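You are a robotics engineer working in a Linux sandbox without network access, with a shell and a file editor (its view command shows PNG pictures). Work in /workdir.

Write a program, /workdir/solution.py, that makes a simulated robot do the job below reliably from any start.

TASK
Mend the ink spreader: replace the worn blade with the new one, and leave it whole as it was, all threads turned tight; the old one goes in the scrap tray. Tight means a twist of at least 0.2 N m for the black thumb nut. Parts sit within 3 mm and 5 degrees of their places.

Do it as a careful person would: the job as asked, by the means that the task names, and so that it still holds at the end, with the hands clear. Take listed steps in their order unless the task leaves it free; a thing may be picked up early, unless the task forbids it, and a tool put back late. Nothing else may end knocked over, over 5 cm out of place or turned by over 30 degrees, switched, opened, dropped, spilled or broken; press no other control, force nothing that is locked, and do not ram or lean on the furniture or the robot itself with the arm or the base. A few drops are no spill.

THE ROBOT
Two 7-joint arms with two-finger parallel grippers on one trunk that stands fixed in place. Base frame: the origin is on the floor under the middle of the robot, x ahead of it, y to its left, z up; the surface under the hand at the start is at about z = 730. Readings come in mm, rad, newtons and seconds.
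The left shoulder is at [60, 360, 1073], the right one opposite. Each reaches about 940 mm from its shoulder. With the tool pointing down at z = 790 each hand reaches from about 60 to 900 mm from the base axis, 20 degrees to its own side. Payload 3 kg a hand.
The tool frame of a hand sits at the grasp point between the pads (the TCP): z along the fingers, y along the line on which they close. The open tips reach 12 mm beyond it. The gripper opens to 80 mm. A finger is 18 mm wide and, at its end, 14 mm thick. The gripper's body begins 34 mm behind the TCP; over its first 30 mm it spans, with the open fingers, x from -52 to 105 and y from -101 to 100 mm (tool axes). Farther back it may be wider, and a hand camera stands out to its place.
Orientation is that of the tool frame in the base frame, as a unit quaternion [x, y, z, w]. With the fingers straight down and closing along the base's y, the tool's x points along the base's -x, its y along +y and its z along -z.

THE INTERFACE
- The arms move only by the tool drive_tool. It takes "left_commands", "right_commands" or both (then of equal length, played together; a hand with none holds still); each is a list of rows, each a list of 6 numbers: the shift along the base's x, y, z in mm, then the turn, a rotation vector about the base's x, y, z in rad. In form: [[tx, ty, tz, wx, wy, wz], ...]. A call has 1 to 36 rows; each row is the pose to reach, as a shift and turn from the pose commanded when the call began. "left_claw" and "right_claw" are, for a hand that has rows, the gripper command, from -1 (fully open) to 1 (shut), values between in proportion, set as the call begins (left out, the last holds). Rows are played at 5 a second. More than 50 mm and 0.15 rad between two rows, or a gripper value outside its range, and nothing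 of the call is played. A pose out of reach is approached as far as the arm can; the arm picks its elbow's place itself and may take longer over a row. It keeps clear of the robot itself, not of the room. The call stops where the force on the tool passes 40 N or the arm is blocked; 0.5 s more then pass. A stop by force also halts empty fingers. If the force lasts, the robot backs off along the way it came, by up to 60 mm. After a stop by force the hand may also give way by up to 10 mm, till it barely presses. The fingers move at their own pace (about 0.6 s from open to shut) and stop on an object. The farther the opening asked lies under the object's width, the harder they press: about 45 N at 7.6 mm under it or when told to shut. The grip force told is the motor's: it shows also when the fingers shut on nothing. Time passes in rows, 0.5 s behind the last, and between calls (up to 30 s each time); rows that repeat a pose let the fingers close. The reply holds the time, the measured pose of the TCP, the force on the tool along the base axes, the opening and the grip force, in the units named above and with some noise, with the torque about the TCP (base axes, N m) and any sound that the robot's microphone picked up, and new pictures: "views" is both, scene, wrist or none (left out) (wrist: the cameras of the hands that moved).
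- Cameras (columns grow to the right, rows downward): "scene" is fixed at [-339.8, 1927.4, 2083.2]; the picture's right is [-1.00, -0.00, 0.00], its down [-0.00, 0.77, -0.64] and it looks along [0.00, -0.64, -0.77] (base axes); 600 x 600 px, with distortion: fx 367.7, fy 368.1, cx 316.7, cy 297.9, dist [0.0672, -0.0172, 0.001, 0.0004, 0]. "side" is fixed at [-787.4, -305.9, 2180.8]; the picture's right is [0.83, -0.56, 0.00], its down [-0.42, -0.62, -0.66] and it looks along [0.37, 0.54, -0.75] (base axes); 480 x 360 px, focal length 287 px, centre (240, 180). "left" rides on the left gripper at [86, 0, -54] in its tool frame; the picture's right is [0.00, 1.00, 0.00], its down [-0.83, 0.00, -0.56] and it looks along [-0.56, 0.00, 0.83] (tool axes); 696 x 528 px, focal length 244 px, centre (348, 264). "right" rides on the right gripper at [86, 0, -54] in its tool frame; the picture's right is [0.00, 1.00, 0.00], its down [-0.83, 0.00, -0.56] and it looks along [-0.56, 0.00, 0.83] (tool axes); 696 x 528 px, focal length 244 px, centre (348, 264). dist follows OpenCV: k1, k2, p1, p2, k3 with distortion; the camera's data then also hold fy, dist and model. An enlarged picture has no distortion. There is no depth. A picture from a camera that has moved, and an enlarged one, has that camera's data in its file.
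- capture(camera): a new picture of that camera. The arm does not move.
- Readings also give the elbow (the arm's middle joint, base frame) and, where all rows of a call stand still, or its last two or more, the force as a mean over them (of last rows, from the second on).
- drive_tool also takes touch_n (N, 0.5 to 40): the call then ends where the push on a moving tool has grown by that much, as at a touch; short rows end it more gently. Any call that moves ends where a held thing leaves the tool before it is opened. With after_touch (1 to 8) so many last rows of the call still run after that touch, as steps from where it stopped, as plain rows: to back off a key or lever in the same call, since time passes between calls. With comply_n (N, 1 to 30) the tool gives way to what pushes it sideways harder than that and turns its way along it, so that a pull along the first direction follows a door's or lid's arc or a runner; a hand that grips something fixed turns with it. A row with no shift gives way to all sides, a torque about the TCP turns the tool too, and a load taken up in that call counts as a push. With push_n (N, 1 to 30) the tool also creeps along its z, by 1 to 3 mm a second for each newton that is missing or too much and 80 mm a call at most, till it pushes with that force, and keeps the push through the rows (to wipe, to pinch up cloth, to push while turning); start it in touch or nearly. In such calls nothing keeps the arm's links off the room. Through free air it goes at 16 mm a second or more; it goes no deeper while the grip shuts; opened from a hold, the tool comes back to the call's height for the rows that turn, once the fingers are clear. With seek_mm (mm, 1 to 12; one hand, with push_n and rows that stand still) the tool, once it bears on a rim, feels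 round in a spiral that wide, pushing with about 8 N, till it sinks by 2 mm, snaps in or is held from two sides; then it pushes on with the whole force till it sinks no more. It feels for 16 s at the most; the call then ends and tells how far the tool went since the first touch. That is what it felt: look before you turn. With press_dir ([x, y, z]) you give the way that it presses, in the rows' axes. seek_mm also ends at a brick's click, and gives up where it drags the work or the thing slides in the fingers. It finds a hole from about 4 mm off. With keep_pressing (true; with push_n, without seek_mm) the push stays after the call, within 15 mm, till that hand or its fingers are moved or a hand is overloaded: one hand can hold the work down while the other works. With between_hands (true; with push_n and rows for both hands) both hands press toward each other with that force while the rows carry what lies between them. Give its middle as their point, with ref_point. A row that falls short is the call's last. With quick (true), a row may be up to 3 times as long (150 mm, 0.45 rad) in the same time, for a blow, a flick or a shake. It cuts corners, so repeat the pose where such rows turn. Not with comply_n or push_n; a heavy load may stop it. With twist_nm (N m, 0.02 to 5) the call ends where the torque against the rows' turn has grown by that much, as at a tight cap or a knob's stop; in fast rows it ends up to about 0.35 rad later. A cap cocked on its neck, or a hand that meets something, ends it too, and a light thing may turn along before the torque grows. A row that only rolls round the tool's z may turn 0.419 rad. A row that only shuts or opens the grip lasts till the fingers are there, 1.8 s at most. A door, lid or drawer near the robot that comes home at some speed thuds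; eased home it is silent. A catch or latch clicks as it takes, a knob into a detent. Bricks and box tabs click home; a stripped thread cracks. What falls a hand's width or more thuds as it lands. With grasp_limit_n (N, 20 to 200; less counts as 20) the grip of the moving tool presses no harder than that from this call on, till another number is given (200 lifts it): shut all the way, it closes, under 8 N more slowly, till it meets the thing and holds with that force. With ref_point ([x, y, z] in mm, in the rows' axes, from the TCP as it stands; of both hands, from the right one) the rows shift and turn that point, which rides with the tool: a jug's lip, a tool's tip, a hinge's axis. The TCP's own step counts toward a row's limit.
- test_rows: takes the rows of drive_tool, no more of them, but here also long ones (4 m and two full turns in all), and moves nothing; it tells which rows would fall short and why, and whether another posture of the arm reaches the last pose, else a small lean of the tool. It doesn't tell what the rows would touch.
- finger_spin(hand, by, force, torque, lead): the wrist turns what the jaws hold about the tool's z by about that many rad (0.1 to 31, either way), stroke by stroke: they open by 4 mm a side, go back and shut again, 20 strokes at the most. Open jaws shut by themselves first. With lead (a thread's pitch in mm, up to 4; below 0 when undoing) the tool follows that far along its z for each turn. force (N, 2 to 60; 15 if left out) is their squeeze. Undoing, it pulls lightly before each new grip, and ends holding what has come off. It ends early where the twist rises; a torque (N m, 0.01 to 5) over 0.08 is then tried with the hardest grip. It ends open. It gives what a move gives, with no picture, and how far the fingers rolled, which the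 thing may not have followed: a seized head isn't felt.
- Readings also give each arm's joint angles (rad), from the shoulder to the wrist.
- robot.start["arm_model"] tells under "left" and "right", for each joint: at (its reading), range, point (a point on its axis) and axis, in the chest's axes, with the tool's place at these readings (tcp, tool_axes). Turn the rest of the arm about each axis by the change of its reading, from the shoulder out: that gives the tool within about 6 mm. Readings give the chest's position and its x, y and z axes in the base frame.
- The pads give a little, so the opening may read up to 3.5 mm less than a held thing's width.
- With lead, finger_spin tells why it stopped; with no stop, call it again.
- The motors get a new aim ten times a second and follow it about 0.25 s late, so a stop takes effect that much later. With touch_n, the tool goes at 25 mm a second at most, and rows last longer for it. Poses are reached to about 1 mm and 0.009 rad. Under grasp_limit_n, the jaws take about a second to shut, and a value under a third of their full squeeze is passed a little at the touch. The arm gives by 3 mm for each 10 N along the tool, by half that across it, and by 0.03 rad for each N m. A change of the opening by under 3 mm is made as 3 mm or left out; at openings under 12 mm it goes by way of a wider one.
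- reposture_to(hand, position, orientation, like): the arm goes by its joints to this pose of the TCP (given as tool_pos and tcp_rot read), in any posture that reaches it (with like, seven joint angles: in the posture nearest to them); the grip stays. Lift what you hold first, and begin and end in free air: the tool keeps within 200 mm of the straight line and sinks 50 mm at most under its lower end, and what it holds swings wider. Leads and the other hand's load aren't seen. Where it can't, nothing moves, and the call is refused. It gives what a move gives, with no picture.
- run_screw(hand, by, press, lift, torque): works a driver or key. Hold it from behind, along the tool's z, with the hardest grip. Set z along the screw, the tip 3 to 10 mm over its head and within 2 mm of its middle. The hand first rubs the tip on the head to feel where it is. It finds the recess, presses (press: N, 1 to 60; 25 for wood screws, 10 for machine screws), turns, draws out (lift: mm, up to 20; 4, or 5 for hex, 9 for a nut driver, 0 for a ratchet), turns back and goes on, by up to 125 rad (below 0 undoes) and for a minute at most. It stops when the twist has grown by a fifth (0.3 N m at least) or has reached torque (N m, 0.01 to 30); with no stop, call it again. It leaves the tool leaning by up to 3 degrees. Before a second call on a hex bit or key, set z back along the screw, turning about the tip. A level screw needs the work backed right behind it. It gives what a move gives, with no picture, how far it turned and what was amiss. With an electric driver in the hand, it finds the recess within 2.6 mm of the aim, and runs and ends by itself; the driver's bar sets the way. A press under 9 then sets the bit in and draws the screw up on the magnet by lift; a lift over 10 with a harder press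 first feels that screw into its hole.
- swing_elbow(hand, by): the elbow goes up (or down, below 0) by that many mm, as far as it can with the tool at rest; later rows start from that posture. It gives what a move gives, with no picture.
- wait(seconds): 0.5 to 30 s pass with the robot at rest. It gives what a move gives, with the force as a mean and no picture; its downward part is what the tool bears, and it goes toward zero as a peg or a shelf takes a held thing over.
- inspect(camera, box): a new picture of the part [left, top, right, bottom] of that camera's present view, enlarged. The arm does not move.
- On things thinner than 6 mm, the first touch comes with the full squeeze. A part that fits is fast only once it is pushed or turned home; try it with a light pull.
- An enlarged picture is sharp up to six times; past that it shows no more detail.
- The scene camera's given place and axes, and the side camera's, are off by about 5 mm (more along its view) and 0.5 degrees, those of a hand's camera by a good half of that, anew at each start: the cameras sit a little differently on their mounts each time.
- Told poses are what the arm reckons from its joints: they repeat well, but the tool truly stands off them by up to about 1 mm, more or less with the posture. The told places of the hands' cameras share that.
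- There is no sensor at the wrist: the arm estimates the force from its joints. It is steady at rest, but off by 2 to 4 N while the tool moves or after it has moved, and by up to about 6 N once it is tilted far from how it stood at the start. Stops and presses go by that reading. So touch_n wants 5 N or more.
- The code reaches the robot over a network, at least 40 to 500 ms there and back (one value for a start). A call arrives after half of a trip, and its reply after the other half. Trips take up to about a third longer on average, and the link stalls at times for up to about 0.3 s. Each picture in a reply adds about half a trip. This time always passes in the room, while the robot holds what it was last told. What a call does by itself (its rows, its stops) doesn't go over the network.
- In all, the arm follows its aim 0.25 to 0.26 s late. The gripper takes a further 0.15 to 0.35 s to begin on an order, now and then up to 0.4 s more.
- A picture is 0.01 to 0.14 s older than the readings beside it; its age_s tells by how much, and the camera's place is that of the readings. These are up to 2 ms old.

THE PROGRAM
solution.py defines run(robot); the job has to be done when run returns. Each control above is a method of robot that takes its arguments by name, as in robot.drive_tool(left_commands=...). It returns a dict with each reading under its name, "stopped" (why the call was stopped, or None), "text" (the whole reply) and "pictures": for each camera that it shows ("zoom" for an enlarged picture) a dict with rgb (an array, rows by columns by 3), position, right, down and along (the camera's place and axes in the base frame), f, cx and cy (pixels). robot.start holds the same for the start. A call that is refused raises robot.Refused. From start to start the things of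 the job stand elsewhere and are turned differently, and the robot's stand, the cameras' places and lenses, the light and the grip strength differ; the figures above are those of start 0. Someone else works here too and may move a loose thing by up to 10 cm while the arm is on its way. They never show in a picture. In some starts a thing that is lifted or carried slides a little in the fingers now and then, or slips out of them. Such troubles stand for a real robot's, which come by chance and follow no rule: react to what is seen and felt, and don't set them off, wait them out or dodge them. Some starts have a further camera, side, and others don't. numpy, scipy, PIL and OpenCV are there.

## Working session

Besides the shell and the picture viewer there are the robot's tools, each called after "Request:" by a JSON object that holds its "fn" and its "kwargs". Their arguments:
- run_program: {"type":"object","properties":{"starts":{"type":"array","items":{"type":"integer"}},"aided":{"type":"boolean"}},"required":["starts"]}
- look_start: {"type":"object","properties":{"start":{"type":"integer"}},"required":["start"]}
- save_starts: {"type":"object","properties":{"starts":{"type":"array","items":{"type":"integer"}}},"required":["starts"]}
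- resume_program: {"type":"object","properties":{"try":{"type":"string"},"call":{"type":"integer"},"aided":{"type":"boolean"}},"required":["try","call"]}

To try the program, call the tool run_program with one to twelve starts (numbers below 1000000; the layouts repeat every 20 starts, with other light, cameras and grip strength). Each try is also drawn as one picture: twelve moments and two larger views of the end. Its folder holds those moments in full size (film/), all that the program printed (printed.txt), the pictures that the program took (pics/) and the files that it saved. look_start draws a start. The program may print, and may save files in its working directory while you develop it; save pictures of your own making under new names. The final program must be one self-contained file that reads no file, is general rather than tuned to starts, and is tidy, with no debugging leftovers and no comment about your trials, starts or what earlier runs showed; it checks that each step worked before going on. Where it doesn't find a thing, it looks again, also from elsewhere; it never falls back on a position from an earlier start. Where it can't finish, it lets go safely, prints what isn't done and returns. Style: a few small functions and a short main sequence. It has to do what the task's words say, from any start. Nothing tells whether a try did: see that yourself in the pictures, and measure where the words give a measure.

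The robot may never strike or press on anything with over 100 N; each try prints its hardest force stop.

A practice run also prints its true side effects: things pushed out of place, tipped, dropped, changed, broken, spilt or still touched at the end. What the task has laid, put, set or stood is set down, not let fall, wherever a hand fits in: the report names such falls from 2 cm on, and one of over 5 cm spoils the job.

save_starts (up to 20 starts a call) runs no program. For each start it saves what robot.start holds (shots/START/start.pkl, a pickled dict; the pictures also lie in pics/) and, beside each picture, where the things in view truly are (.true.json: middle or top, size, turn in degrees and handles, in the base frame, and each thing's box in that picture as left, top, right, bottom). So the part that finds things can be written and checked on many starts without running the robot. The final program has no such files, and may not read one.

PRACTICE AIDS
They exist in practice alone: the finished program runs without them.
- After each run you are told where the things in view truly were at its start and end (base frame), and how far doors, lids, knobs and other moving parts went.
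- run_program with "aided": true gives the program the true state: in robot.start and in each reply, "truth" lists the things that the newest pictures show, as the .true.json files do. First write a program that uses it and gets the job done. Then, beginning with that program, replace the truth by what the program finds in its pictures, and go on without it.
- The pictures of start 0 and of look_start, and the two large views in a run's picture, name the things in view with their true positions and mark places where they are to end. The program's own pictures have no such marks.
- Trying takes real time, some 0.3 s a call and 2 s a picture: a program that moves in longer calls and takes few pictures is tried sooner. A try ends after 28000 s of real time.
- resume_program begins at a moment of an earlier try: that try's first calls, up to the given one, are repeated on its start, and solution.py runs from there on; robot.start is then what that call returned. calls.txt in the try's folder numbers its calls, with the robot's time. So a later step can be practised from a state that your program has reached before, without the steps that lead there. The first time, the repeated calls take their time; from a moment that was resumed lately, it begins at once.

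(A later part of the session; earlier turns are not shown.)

View /tmp/m.png

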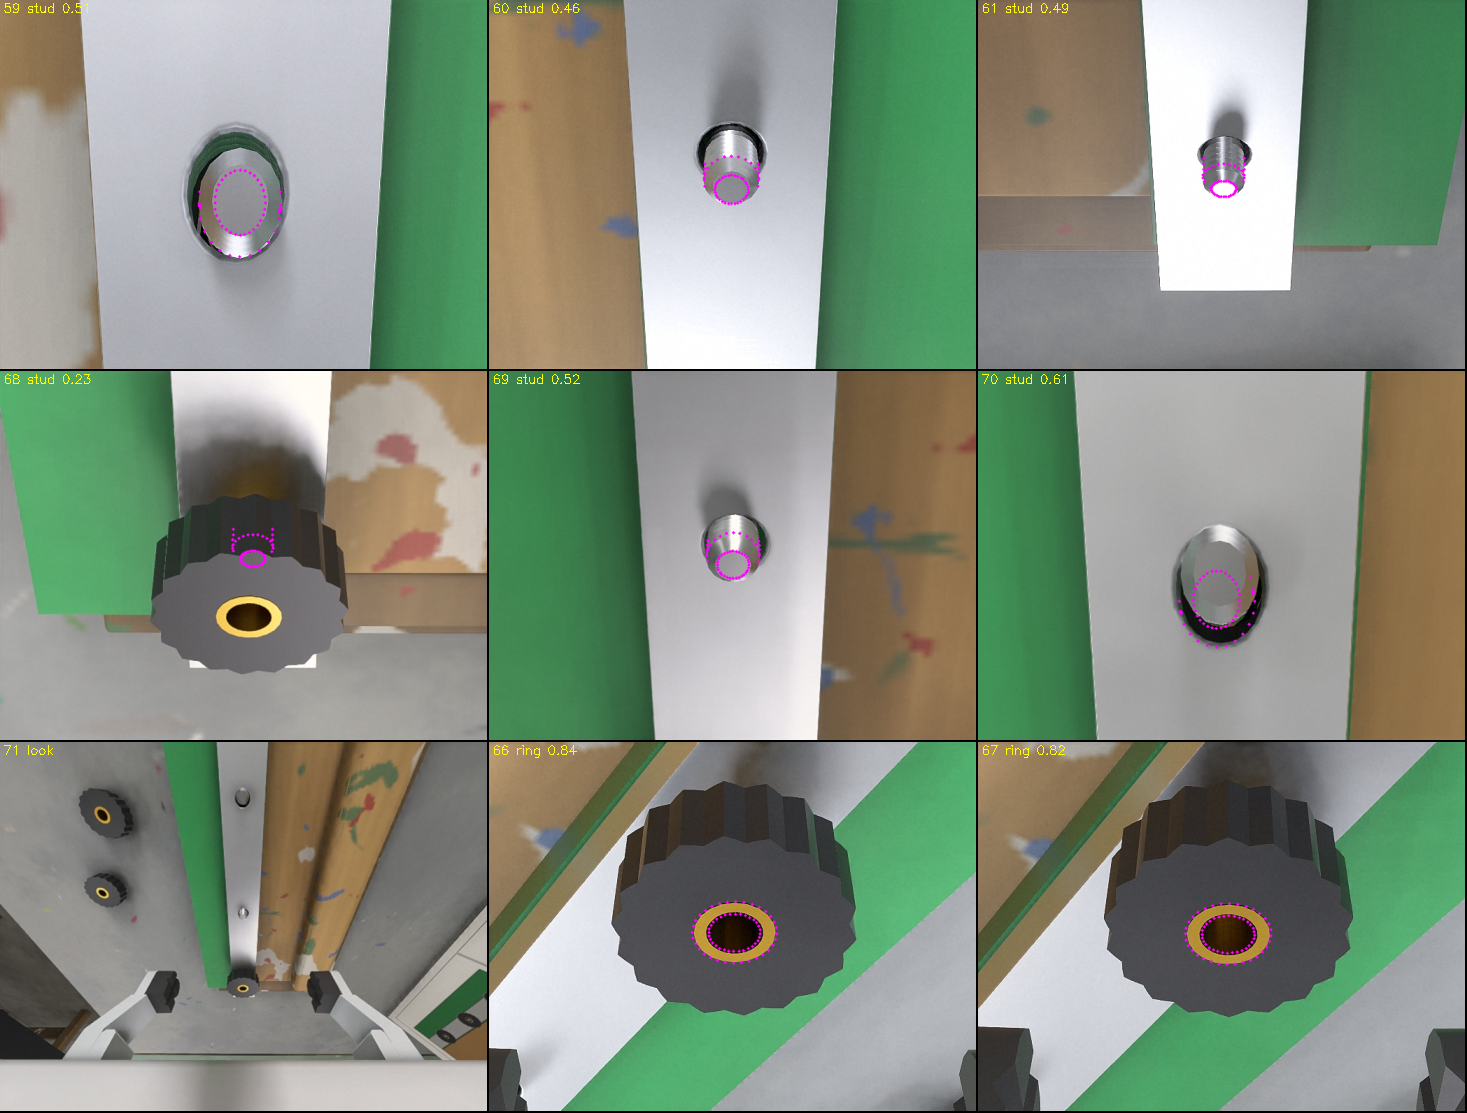

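```bash
cd /workdir; wc -l dev/*.py; sed -n 1,330p dev/main.py
```

```text
   54 dev/base.py
   14 dev/build.py
  404 dev/core.py
  404 dev/core_v0.py
   42 dev/devtail.py
  896 dev/main.py
   12 dev/mont.py
   10 dev/room.py
   23 dev/shots.py
   25 dev/t1.py
   13 dev/t2.py
   23 dev/t3.py
   23 dev/t4.py
   19 dev/t5.py
   26 dev/t6.py
   46 dev/vis0.py
 2034 total
"""Replace the blade of the ink spreader (squeegee).

Nuts off, clamp bar off, worn blade into the scrap tray, new blade on, bar on, nuts tight.
Lengths are in mm and angles in degrees, in the base frame.
"""
from collections import namedtuple
from dataclasses import dataclass

import cv2
import numpy as np
from scipy.optimize import least_squares
from scipy.spatial.transform import Rotation
import pickle  # dev
np.set_printoptions(suppress=True, precision=2, linewidth=200)  # dev
LOG = open('log.txt', 'w'); SHOTS = []  # dev
def note(*a): print(*[round(float(x), 2) if isinstance(x, (float, np.floating)) else x for x in a], file=LOG, flush=True)  # dev

UP = np.array([0.0, 0.0, 1.0])

# The robot
BENCH = 730.0       # nominal height of the bench; each hand refines it by touch
TIP = 12.0          # the finger tips reach this far beyond the TCP
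GRIP = 15.5         # height of the TCP over the underside of a held part
REACH = 785.0       # from the shoulder, level, with the tool pointing down
TRAVEL = 88.0       # height of the TCP over the bench at which a load clears the spreader
SWEEP = 160.0       # one stroke of the wrist on a nut

# The spreader; heights are over the bench
SPACING = 65.0      # between studs
STUD_TIP = 49.0
LEAD = 1.0
THREAD = 5.2        # how far a nut travels from its seat until it comes off
TORQUE = 0.45       # N m, a good twice what counts as tight
TRAY_FLOOR = 4.0


class Trouble(Exception):
    """A step did not work out."""


def require(condition, complaint):
    if not condition:
        raise Trouble(complaint)


# ---------------------------------------------------------------- geometry

class Row(namedtuple("Row", "middle along")):
    """Three studs, nuts or holes in line: the middle one and the unit direction."""

    def point(self, k):
        return self.middle + k * SPACING * self.along

    @property
    def left(self):
        return unit(np.cross(UP, self.along))

    def at_height(self, z):
        return Row(at_height(self.middle, z), unit(at_height(self.along, 0)))


@dataclass(eq=False)
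class Part:
    name: str
    length: float
    width: float
    height: float
    seat: float = 0.0       # height of its underside when it is fitted
    marks: tuple = ()       # which points of its row are holes
    offset: float = 0.0     # its middle lies this far to the left of its holes
    colour: str = None
    stud: int = 0           # the stud under its middle hole
    undone: float = 0.0     # how far a nut stands over its seat
    loose: Row = None       # where it was last seen on the bench, if it lies there

    @property
    def is_nut(self):
        return self.marks == (0,)

    def middle(self, row):
        return row.middle + self.offset * row.left

    def distance(self, row, points, fingers=False):
        """How far points lie outside its outline, or outside that with the room for fingers at its sides."""
        x, y = (abs((points - self.middle(row)) @ axis) for axis in (row.along, row.left))
        body = np.maximum(x - self.length / 2, y - self.width / 2)
        return np.minimum(body, np.maximum(x - 12, y - self.width / 2 - 23)) if fingers and self.marks else body


def unit(v):
    return v / np.linalg.norm(v)


def at_height(p, z):
    return np.array([p[0], p[1], z], float)


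def apart(a, b):
    """Level distance between two points."""
    return float(np.hypot(a[0] - b[0], a[1] - b[1]))


def heading(angle):
    return np.array([np.cos(np.radians(angle)), np.sin(np.radians(angle)), 0.0])


def angle_of(v):
    return float(np.degrees(np.arctan2(v[1], v[0])))


def wrap(angle, middle=0.0):
    return (angle - middle + 180) % 360 - 180 + middle


def about_z(angle):
    return Rotation.from_rotvec(np.radians(angle) * UP)


def down(yaw):
    """Fingers down; the hand camera looks along `yaw`."""
    return about_z(yaw) * Rotation.from_quat([0, 1, 0, 0])


def yaw_of(rot):
    return angle_of(rot.apply([-1, 0, 0]))


def grid(half, step):
    """Level square of offsets; the first index runs along x, the second along y."""
    line = np.arange(-round(half / step), round(half / step) + 1) * step
    return np.stack(np.meshgrid(line, line, [0.0], indexing="ij"), -1)[:, :, 0]


# ---------------------------------------------------------------- vision

class View:
    """A hand camera's picture. `mount` is its offset from the TCP and its turn, in its own axes."""

    def __init__(self, picture, tcp, mount):
        self.rgb = np.asarray(picture["rgb"], np.float32)
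        self.focal = picture["f"]
        self.centre = np.array([picture["cx"], picture["cy"]]) - 0.5
        self.told_axes = np.array([picture[k] for k in ("right", "down", "along")], float)
        self.tcp = tcp
        self.set_mount(mount)

    def set_mount(self, mount):
        self.eye = self.tcp + mount[:3] @ self.told_axes
        self.axes = Rotation.from_rotvec(mount[3:]).as_matrix() @ self.told_axes
        return self

    def project(self, points):
        q = (points - self.eye) @ self.axes.T
        return self.focal * q[..., :2] / np.maximum(q[..., 2:], 1) + self.centre

    def sample(self, image, points):
        return cv2.remap(image, self.project(points).astype(np.float32), None, cv2.INTER_LINEAR)

    def plan(self, points):
        """The colours seen at these points, with the colour cast taken out."""
        pixels = self.rgb[::4, ::4].reshape(-1, 3) + 1
        grey = pixels[np.ptp(pixels, axis=1) < 0.25 * pixels.max(1)]
        cast = np.median(grey / grey.mean(1, keepdims=True), axis=0) if len(grey) > 500 else 1
        return self.sample(self.rgb / np.float32(cast), points)


def circle(centre, radius, count=32):
    """An outline is an array of (point, tangent) pairs."""
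    spokes = np.array([heading(a) for a in np.arange(count) * 360 / count])
    return np.stack([centre + radius * spokes, np.cross(UP, spokes)], 1)


def hole_outline(centre, eye):
    return circle(centre, 3.45)


def ring_outline(centre, eye):
    """The brass bush in the top of a nut."""
    return np.concatenate([circle(centre, 4.8), circle(centre, 2.95)])


def stud_outline(tip, eye):
    """The flat tip of a stud, the near side of its chamfer, and its flanks."""
    toward = unit(at_height(eye - tip, 0))
    shoulder = circle(tip - 2 * UP, 3.0, 24)
    shoulder = shoulder[(shoulder[:, 0] - tip) @ toward > -1]
    flanks = [[tip - depth * UP + side * np.cross(UP, toward), UP]
              for depth in (2.5, 3.5, 4.5, 5.5) for side in (-3, 3)]
    return np.concatenate([circle(tip, 1.8), shoulder, flanks])


def match(view, outline, span):
    """The level shift, up to `span`, that lays the outline on edges in the picture, and its score."""
    points = outline[:, 0]
    blur = max(1.0, 0.15 * view.focal / ((points[0] - view.eye) @ view.axes[2]))
    image = cv2.GaussianBlur(np.log(view.rgb + 20), (0, 0), blur) * np.float32(blur / 8)
    du, dv = cv2.Sobel(image, -1, 1, 0), cv2.Sobel(image, -1, 0, 1)
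    tangents = view.project(points + 0.1 * outline[:, 1]) - view.project(points)
    tu, tv = (tangents / np.linalg.norm(tangents, axis=1, keepdims=True)).T[..., None]
    best = np.zeros(3)
    for half, step in ((span, max(0.1, span / 60)), (0.3, 0.03)):
        shifts = best + grid(half, step).reshape(-1, 3)
        gu, gv = (view.sample(d, points + shifts[:, None]) for d in (du, dv))
        edge = np.linalg.norm(gu * tv - gv * tu, axis=-1) - np.linalg.norm(gu * tu + gv * tv, axis=-1)
        edge = np.maximum(edge, 0)
        scores = (edge / (edge + 0.05)).mean(1)
        best = shifts[scores.argmax()]
    return best, float(scores.max())


def tint(rgb, colour):
    """How surely each pixel has this colour, from 0 to 1."""
    r, g, b = np.moveaxis(rgb / (rgb.max(-1, keepdims=True) + 15), -1, 0)
    margin = {"green": g - np.maximum(r, b) - 0.11,
              "red": r - g - 1.5 * abs(g - b) - 0.15,
              "orange": np.minimum(r - g - 0.24, g - b - 0.08)}[colour]
    return np.clip(margin / 0.08, 0, 1)


def ring_mean(image, inner, outer):
    radius = np.linalg.norm(grid(outer, 1), axis=-1)
    kernel = np.float32((radius >= inner) & (radius <= outer))
    return cv2.filter2D(image, -1, kernel / kernel.sum())


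def nut_map(rgb):
    """High where a brass ring lies in a colourless disc. One pixel is 1 mm."""
    level = ring_mean(rgb.max(-1), 0, 5) + 20
    brass = ring_mean(rgb[..., :2].min(-1) - rgb[..., 2], 0, 5)
    return (brass - 1.5 * ring_mean(np.ptp(rgb, axis=-1), 7, 11)) / level


def hole_map(rgb):
    """High where a dark spot lies in bare metal. One pixel is 1 mm."""
    level = np.log(rgb.max(-1) + 20)
    dark = ring_mean(level, 5, 8) - ring_mean(level, 0, 2.5)
    chroma = ring_mean(np.ptp(rgb, axis=-1) / (rgb.max(-1) + 15), 4, 8)
    return dark * np.clip((0.25 - chroma) / 0.1, 0, 1) * (rgb.max(-1) > 0)


def bare_map(rgb, seeds):
    """1 on the smooth, unbroken surface on which most seeds lie, -1 off it, 0 out of view. One pixel is 2 mm."""
    rgb = cv2.medianBlur(np.uint8(np.clip(rgb, 0, 255)), 9)
    steps = cv2.morphologyEx(np.log(np.float32(rgb) + 20), cv2.MORPH_GRADIENT, np.ones((3, 3))).max(-1)
    in_view = cv2.erode(rgb.max(-1), np.ones((5, 5))) > 0
    smooth = in_view & (steps < 0.06)
    labels = cv2.connectedComponents(np.uint8(smooth), connectivity=4)[1]
    bare = smooth & (labels == np.bincount(labels[seeds & smooth], minlength=1).argmax())
    return 2 * bare - in_view


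def find_row(spots, points):
    """The best three evenly spaced peaks of a map, and the lowest of their values."""
    wide = cv2.dilate(spots, np.ones((7, 7), np.uint8))
    peaks = np.argwhere((spots == wide) & (spots > 0.02))
    peaks = peaks[np.argsort(-spots[tuple(peaks.T)])[:40]]
    best = None, 0.0
    for a in peaks:
        for b in peaks:
            if abs(np.linalg.norm(b - a) - 2 * SPACING) < 8:
                score = min(spots[tuple(a)], spots[tuple(b)], wide[tuple((a + b) // 2)])
                if score > best[1]:
                    p, q = points[tuple(a)], points[tuple(b)]
                    best = Row((p + q) / 2, unit(q - p)), float(score)
    return best


def find_oblong(view, part, near, half):
    """Middle and direction of the best oblong like this part in the plane of `near`, and its score."""
    points = near + grid(half, 2)
    mask = tint(view.plan(points), part.colour)
    offsets = grid(part.length / 2 + 24, 2)

    def score(angle):
        beyond = np.maximum(abs(offsets @ heading(angle)) - part.length / 2,
                            abs(offsets @ heading(angle + 90)) - part.width / 2)
        inside = np.clip(0.5 - beyond / 2, 0, 1)
        border = np.clip((14 - beyond) / 2, 0, 1) - inside
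        result = cv2.filter2D(mask, -1, np.float32(inside / inside.sum() - 0.6 * border / border.sum()),
                              borderType=cv2.BORDER_CONSTANT)
        return float(result.max()), angle, points[result >= result.max() - 0.003].mean(0)

    rough = max((score(a) for a in range(0, 180, 6)), key=lambda s: s[0])[1]
    value, angle, middle = max((score(rough + a) for a in np.arange(-5, 5.1, 0.5)), key=lambda s: s[0])
    note('    oblong', len(SHOTS), part.name, middle, angle, value)  # dev
    return Row(middle, heading(angle)), value


def fit_row(sightings, guess, doubt):
    """The row whose points lie on the sighted rays {k: (eye, point)}, and its widest miss.

    `doubt` is how far its height may differ from the guess.
    """
    def row(x):
        return Row(x[:3], unit(guess.along + (x[3] * guess.left + x[4] * UP) / SPACING))

    def errors(x):
        misses = [np.cross(row(x).point(k) - eye, unit(p - eye)) for k, (eye, p) in sightings.items()]
        return np.r_[np.concatenate(misses), 0.001 * x[3], np.r_[x[2] - guess.middle[2], x[4]] * 0.1 / doubt]

    fit = least_squares(errors, np.r_[guess.middle, 0, 0])
    return row(fit.x), float(np.abs(fit.fun).max())


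def fit_mount(seen, mount, guess):
    """The camera mount and the row that explain [(view, k, pixel)], and the typical miss in pixels."""
    def row(x):
        return Row(guess.middle + np.r_[x[6:8], 0], about_z(x[8]).apply(guess.along))

    def errors(x):
        misses = [view.set_mount(x[:6]).project(row(x).point(k)) - pixel for view, k, pixel in seen]
        return np.r_[np.concatenate(misses) / 0.3, (x[:6] - mount) / np.repeat([3, 0.005], 3)]

    fit = least_squares(errors, np.r_[mount, 0, 0, 0], loss="soft_l1", x_scale="jac")
    return fit.x[:6], row(fit.x), 0.3 * float(np.percentile(np.abs(fit.fun[:-6]), 80))


# ---------------------------------------------------------------- one arm

class Arm:
    def __init__(self, robot, side):
        self.robot, self.side = robot, side
        self.sign = 1 if side == "left" else -1
        self.shoulder = np.array([60.0, 360.0 * self.sign, 0.0])
        self.bench = BENCH      # the bench and the studs as this arm reckons them
        self.studs = None
        self.load = None        # the part in the hand, and its row in the tool frame
        self.grasp = None
        self.read(robot.start)
        picture = robot.start["pictures"][side]
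```

```bash
cd /workdir; sed -n 330,620p dev/main.py
```

```text
        picture = robot.start["pictures"][side]
        axes = np.array([picture[k] for k in ("right", "down", "along")])
        self.mount = np.r_[axes @ (picture["position"] - self.pos), 0, 0, 0]
        self.first_view, self.first_rot = View(picture, self.pos, self.mount), self.rot

    def read(self, reply):
        self.pos = np.array(reply[self.side + "_tool_pos"], float)
        self.rot = Rotation.from_quat(reply[self.side + "_tcp_rot"])
        wrist = self.sign * np.degrees(reply[self.side + "_joint angles"][6])
        self.yaw = wrap(yaw_of(self.rot), angle_of(self.pos - self.shoulder) + wrist)
        self.width = reply[self.side + "_grip_width"]
        self.stopped = reply["stopped"]
        self.reply = {k: v for k, v in reply.items() if k not in ('pictures', 'arm_model', 'truth')}  # dev

    def show(self, tag):  # dev
        r = self.reply  # dev
        note(tag, self.side[0], 't', r['t'], np.round(self.pos, 1), 'yaw', round(self.yaw, 1), 'w', self.width, r[self.side + '_grasp_force'], 'F', np.array(r[self.side + '_contact_force']), 'Tz', r[self.side + '_wrist_torque'][2], 'q', np.round(r[self.side + '_joint angles'], 1)[[0, 2, 3, 6]], (self.stopped or '').replace('the force on the tool changed by as much as was asked', 'TOUCH').split('; the commanded')[0][:200], [l for l in r['text'].split('\n') if not l.startswith(('left', 'right', 'chest', 't:', 'stopped'))] or '')  # dev

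    def reaches(self, p):
        return apart(p, self.shoulder) <= REACH

    def within_reach(self, p, margin=25):
        """The nearest point to `p` that is comfortably within reach."""
        excess = max(0, apart(p, self.shoulder) - REACH + margin)
        return p - excess * unit(at_height(p - self.shoulder, 0))

    def facing(self, part, row):
        """The orientation for gripping a part; on a fitted strip the camera is on this arm's own side."""
        return down(angle_of(row.along if part.is_nut else -self.sign * row.along))

    def play(self, rows, **options):
        options[self.side + "_commands"] = np.array(rows, float).tolist()
        self.read(self.robot.drive_tool(**options))
        if self.stopped and 'touch_n' not in options and 'twist_nm' not in options: self.show('   STOP')  # dev

    def move(self, pos, rot=None, step=30.0, share=1.0, **options):
        """Go straight to a pose (or a share of the way); tell whether the move ran to its end."""
        shift, turn, lean = pos - self.pos, 0.0, np.zeros(3)
        if rot is not None:
            turn = wrap(yaw_of(rot) - self.yaw)
            if abs(turn) > 20:
                turn = wrap(yaw_of(rot), angle_of(pos - self.shoulder) - 45 * self.sign) - self.yaw
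            lean = (about_z(-turn) * rot * self.rot.inv()).as_rotvec()
        count = int(max(np.linalg.norm(shift) / step, abs(turn) / 7.5, np.linalg.norm(lean) / 0.03)) + 1
        rows = [np.r_[k * shift, (about_z(k * turn) * Rotation.from_rotvec(k * lean)).as_rotvec()]
                for k in share * np.r_[1:count + 1, count] / count]
        self.play(rows[:36], **options)
        if count > 35 and not self.stopped:
            return self.move(pos, rot, step, **options)
        return not self.stopped

    def go(self, pos, rot=None, step=30.0):
        require(self.move(pos, rot, step) and np.linalg.norm(pos - self.pos) < 5, "a move was stopped short")

    def rise(self, height=TRAVEL):
        if self.pos[2] < self.bench + height - 3:
            self.go(at_height(self.pos, self.bench + height), step=15)

    def travel(self, pos, rot=None):
        """Up, across and down; the crossing keeps in front of whatever stands behind the spreader."""
        self.rise()
        start, over = self.pos, at_height(pos, max(pos[2], self.bench + TRAVEL))
        back = self.studs.middle[0] + 15
        if apart(start, over) > 40:
            if start[0] > back + 5:
                self.go(np.r_[back, start[1:]])
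            if over[0] > back + 5:
                self.go(np.r_[back, over[1:]], rot)
        self.go(over, rot)
        if over[2] > pos[2]:
            self.go(pos, step=15)

    def settle(self, pos, rot):
        """Work off the last fraction of a millimetre."""
        for _ in range(8):
            if apart(pos, self.pos) < 0.3 and abs(pos - self.pos)[2] < 1 and (rot * self.rot.inv()).magnitude() < 0.006:
                break
            require(self.move(pos, rot, share=0.5), "a move was stopped short")
        note('    settle', _, self.pos - pos, np.degrees((rot * self.rot.inv()).as_rotvec()))  # dev

    def lower(self, z, force=6.0):
        """Straight down until it touches or gets to `z`; tell whether it touched."""
        return not self.move(at_height(self.pos, z), step=3, touch_n=force)

    def jaws(self, opening):
        self.play([np.zeros(6)], **{self.side + "_claw": float(np.clip(1 - opening / 40, -1, 1))})

    def holds(self, part):
        return part.width - 4 < self.width < part.width + 2.5

    def roll(self, angle, step=23.0, **options):
        """Turn on the spot, counter-clockwise as seen from above; tell whether it ran to its end."""
        count = int(abs(angle) / step) + 1
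        self.play([np.r_[0, 0, 0, UP * np.radians(angle) * k / count] for k in range(1, count + 1)], **options)
        return not self.stopped

    def stroke_start(self, angle):
        """The yaw from which a stroke by this angle begins."""
        return -45 * self.sign - np.sign(angle) * SWEEP / 2

    def stroke(self, nut, angle, step=23.0, **options):
        """Grip a nut, turn it, let go and turn back; tell whether the turn ran to its end."""
        self.jaws(0)
        require(self.holds(nut), "the fingers do not get hold of a nut")
        free = self.roll(angle, step, **options)
        self.show('  stroke')  # dev
        nut.undone = max(0.0, nut.undone + (self.yaw - self.stroke_start(angle)) / 360 * LEAD)
        self.jaws(nut.width + 10)
        self.roll(self.stroke_start(angle) - self.yaw)
        return free

    def spin_off(self):
        """One more stroke and a light pull; tell whether the nut has come off in the hand."""
        self.read(self.robot.finger_spin(hand=self.side, by=-np.radians(SWEEP), lead=-LEAD, force=20))
        self.show('  spin')  # dev
        return "come off" in (self.stopped or "")

    def home(self):
        place = np.array([400, 420 * self.sign, self.bench + 290])
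        if apart(self.pos, place) > 10:
            self.rise(150)
            self.travel(place, down(0))

    def look(self, box=None):
        """A picture, or an enlarged part of one, taken once the hand has come to rest."""
        self.read(self.robot.wait(seconds=0.5))
        if box:
            return View(self.robot.inspect(camera=self.side, box=box)["pictures"]["zoom"], self.pos, self.mount)
        view = View(self.robot.capture(camera=self.side)["pictures"][self.side], self.pos, self.mount)
        self.keep(view, 'look')  # dev
        return view

    def keep(self, view, tag, **more):  # dev
        SHOTS.append(tag); pickle.dump(dict(rgb=view.rgb.astype(np.uint8), f=view.focal, cx=view.centre[0] + .5, cy=view.centre[1] + .5, right=view.told_axes[0], down=view.told_axes[1], along=view.told_axes[2], tool=view.tcp, mount=self.mount, table=self.bench, side=self.side, tag=tag, t=self.reply['t'], **more), open('shot%03d.pkl' % len(SHOTS), 'wb'))  # dev

    def sight(self, outline, guess, span):
        """Find a small feature near `guess` in an enlarged picture: (eye, point), score."""
        corners = guess + grid(span + 6, span + 6).reshape(-1, 3)
        first = self.first_view.set_mount(self.mount)
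        pixels = first.project(first.tcp + (self.first_rot * self.rot.inv()).apply(corners - self.pos))
        full = np.array(first.rgb.shape[1::-1], float)
        size = full * np.clip((np.ptp(pixels, axis=0) / full).max(), 1 / 6, 1)
        corner = np.clip((pixels.min(0) + pixels.max(0) - size) / 2, 0, full - size)
        view = self.look([int(v) for v in np.r_[corner, corner + size]])
        shift, score = match(view, outline(guess, view.eye), span)
        self.keep(view, outline.__name__, guess=guess, span=span, shift=shift, score=score)  # dev
        note('    sight', len(SHOTS), outline.__name__, guess, shift[:2], score)  # dev
        return (view.eye, guess + shift), score

    def measure(self, part, guess, span, doubt=0.05):
        """The row of a part's holes, which should lie within `span` of the guess."""
        outline = ring_outline if part.is_nut else hole_outline
        results = {k: self.sight(outline, guess.point(k), span) for k in part.marks}
        sightings = {k: sighting for k, (sighting, score) in results.items() if score > 0.25}
        require(len(sightings) > len(part.marks) / 2, f"the {part.name} is not where it should be")
        row, miss = fit_row(sightings, guess, doubt)
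        note('   measure', part.name, row.middle - guess.middle, (row.along - guess.along) * 65, miss)  # dev
        require(miss < 1.0, f"the {part.name} does not lie as it should")
        return row

    def held_row(self):
        return Row(self.pos + self.rot.apply(self.grasp.middle), self.rot.apply(self.grasp.along))

    def note_grasp(self, row):
        self.grasp = Row(*self.rot.inv().apply([row.middle - self.pos, row.along]))

    def pose_for(self, row, over=0.0, centred=False):
        """The tool pose that brings the held part's holes, or its middle, this far over a row."""
        now = self.held_row()
        turn = about_z(wrap(angle_of(row.along) - angle_of(now.along)))
        rot = Rotation.from_rotvec(np.cross(turn.apply(now.along), row.along)) * turn * self.rot
        holes = row.middle - centred * self.load.offset * row.left
        return holes + over * UP - rot.apply(self.grasp.middle), rot

    def release(self):
        self.jaws(self.load.width + 8)
        self.load = None
        self.rise()


# ---------------------------------------------------------------- the job

class Job:
    def __init__(self, robot):
        self.arms = [Arm(robot, "left"), Arm(robot, "right")]
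        self.nuts = [Part("thumb nut", 28, 28, 15.2, seat=43, marks=(0,), stud=k) for k in (-1, 1, 0)]
        self.bar = Part("clamp bar", 200, 22, 10, seat=33, marks=(-1, 0, 1))
        self.worn = Part("worn blade", 200, 50, 9, seat=24, marks=(-1, 0, 1), offset=13, colour="orange")
        self.new = Part("new blade", 200, 50, 9, seat=24, marks=(-1, 0, 1), offset=13, colour="green")
        self.tray = Part("scrap tray", 245, 95, 25, colour="red")
        self.cradle = Part("cradle", 270, 140, 49, offset=-32)
        self.studs = None
        self.spots = self.bare = None       # a grid of points, and which of them lie on free bench

    # ------------------------------------------------------------ getting to know the bench

    def survey(self):
        """Find the spreader by its three nuts, the tray, the new blade and the free parts of the bench."""
        views = [arm.first_view for arm in self.arms]
        for x in (470, 590):
            for arm in self.arms:
                arm.go(np.array([x, 190 * arm.sign, BENCH + 290]), down(0))
                views.append(arm.look())
        rows = [found for found in map(self.spot_spreader, views) if found[0]]
        require(rows, "the spreader is not to be seen")
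        self.studs = self.cradle.loose = max(rows, key=lambda found: found[1])[0].at_height(BENCH)
        for arm in self.arms:
            arm.studs = self.studs
        for part in (self.new, self.tray):
            found = [find_oblong(view, part, self.studs.middle + part.height * UP, 480) for view in views]
            part.loose = max(found, key=lambda f: f[1])[0]
        self.spots = self.studs.middle + grid(400, 2)
        front = abs(self.cradle.distance(self.studs, self.spots) - 60) < 40
        self.bare = sum(bare_map(view.plan(self.spots), front) for view in views) >= 0
        self.bare &= np.any([view.plan(self.spots).max(-1) > 0 for view in views], axis=0)
        self.bare |= self.gap(self.spots) < 28
        note('survey', self.studs, self.new.loose, self.tray.loose)  # dev

    def spot_spreader(self, view):
        """The row of nuts, directed so that the blade sticks out to its left, and its score."""
        nut = self.nuts[0]
        points = np.array([650, 0, BENCH + nut.seat + nut.height]) + grid(330, 1)
        row, score = find_row(nut_map(view.plan(points)), points)
        note('   row', row, score)  # dev
        for along in (row.along, -row.along) if row else ():
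            blade = Row(at_height(row.middle, BENCH + self.bar.seat), along)
            edge = np.array([[blade.point(k) + d * blade.left for d in (22, 26, 30)] for k in np.linspace(-1, 1, 15)])
            note('     orange', tint(view.plan(edge), "orange").mean())  # dev
            if tint(view.plan(edge), "orange").mean() > 0.4:
                return Row(row.middle, along), score
        return None, 0.0

    def calibrate(self, arm):
        """Learn how the camera sits and where the studs are, from the nuts seen from several sides."""
        self.step_aside(arm)
        nut = self.nuts[0]
        top = nut.seat + nut.height
        row, told, seen = self.studs.at_height(arm.bench + top), arm.mount, []
        arm.jaws(80)
        for yaw, height in ((0, 105), (55, 120), (-65, 105), (-135, 120)):
            arm.travel(at_height(arm.within_reach(row.middle, 50), arm.bench + height), down(yaw * arm.sign))
            view = arm.look()
            for k in (-1, 0, 1):
                shift, score = match(view, ring_outline(row.point(k), view.eye), 10 if seen[2:] else 18)
                note('    ring', shift, score)  # dev
                if score > 0.3:
                    seen.append((view, k, view.project(row.point(k) + shift)))
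            require(seen, "the nuts are not to be seen")
            arm.mount, row, miss = fit_mount(seen, told, row)
        arm.jaws(0)
        nearest = min((row.point(k) for k in (-1, 0, 1)), key=lambda p: apart(p, arm.shoulder))
        arm.travel(arm.within_reach(nearest, 0) + (TIP + 20) * UP, down(0))
        require(arm.lower(row.middle[2] + TIP - 12), "the hand does not find the top of a nut")
        arm.bench = arm.pos[2] - TIP - top
        arm.rise()
        arm.mount, row, miss = fit_mount(seen, told, row.at_height(arm.bench + top))
        note('calibrated', arm.side, arm.bench, arm.mount[:3] - told[:3], np.degrees(arm.mount[3:]), row, miss, len(seen))  # dev
        require(len(seen) >= 9 and miss < 0.7, "the views of the nuts do not agree")
        self.studs = self.cradle.loose = arm.studs = row.at_height(arm.bench)

    def step_aside(self, arm):
        for other in self.arms:
            if other is not arm:
                other.home()

    def arm_for(self, *points):
        """The arm that reaches the first point and, as well as may be, the others."""
        arm = min(self.arms, key=lambda a: (not a.reaches(points[0]), max(apart(p, a.shoulder) for p in points)))
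        self.step_aside(arm)
        return arm

    def gap(self, points, ignoring=None, fingers=False):
        """How far points are from the things known to be on the bench."""
        things = [self.cradle, self.tray, self.new, self.worn, self.bar, *self.nuts]
        return np.min([t.distance(t.loose, points, fingers) for t in things if t.loose and t is not ignoring], axis=0)

    def seated(self, arm, part):
        """The row of a part's holes when it is fitted."""
        return Row(arm.studs.point(part.stud) + (part.seat + part.undone + part.height) * UP, arm.studs.along)

    def find(self, part):
        """Look for a loose part: first where it was last seen, then all round."""
        last = part.middle(part.loose)
        around = [self.studs.middle + [x, y, 0] for x in (-110, 40) for y in (-240, 0, 240)]
        for place in [last] + sorted(around, key=lambda p: apart(p, last)):
            arm = self.arm_for(place)
            x = min(place[0] - 30, self.studs.middle[0])
            arm.jaws(80)
            arm.travel(arm.within_reach(np.array([x, place[1], arm.bench + 200])), down(0))
            row = self.spot(arm, part, at_height(place, arm.bench + part.height))
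            if row:
```

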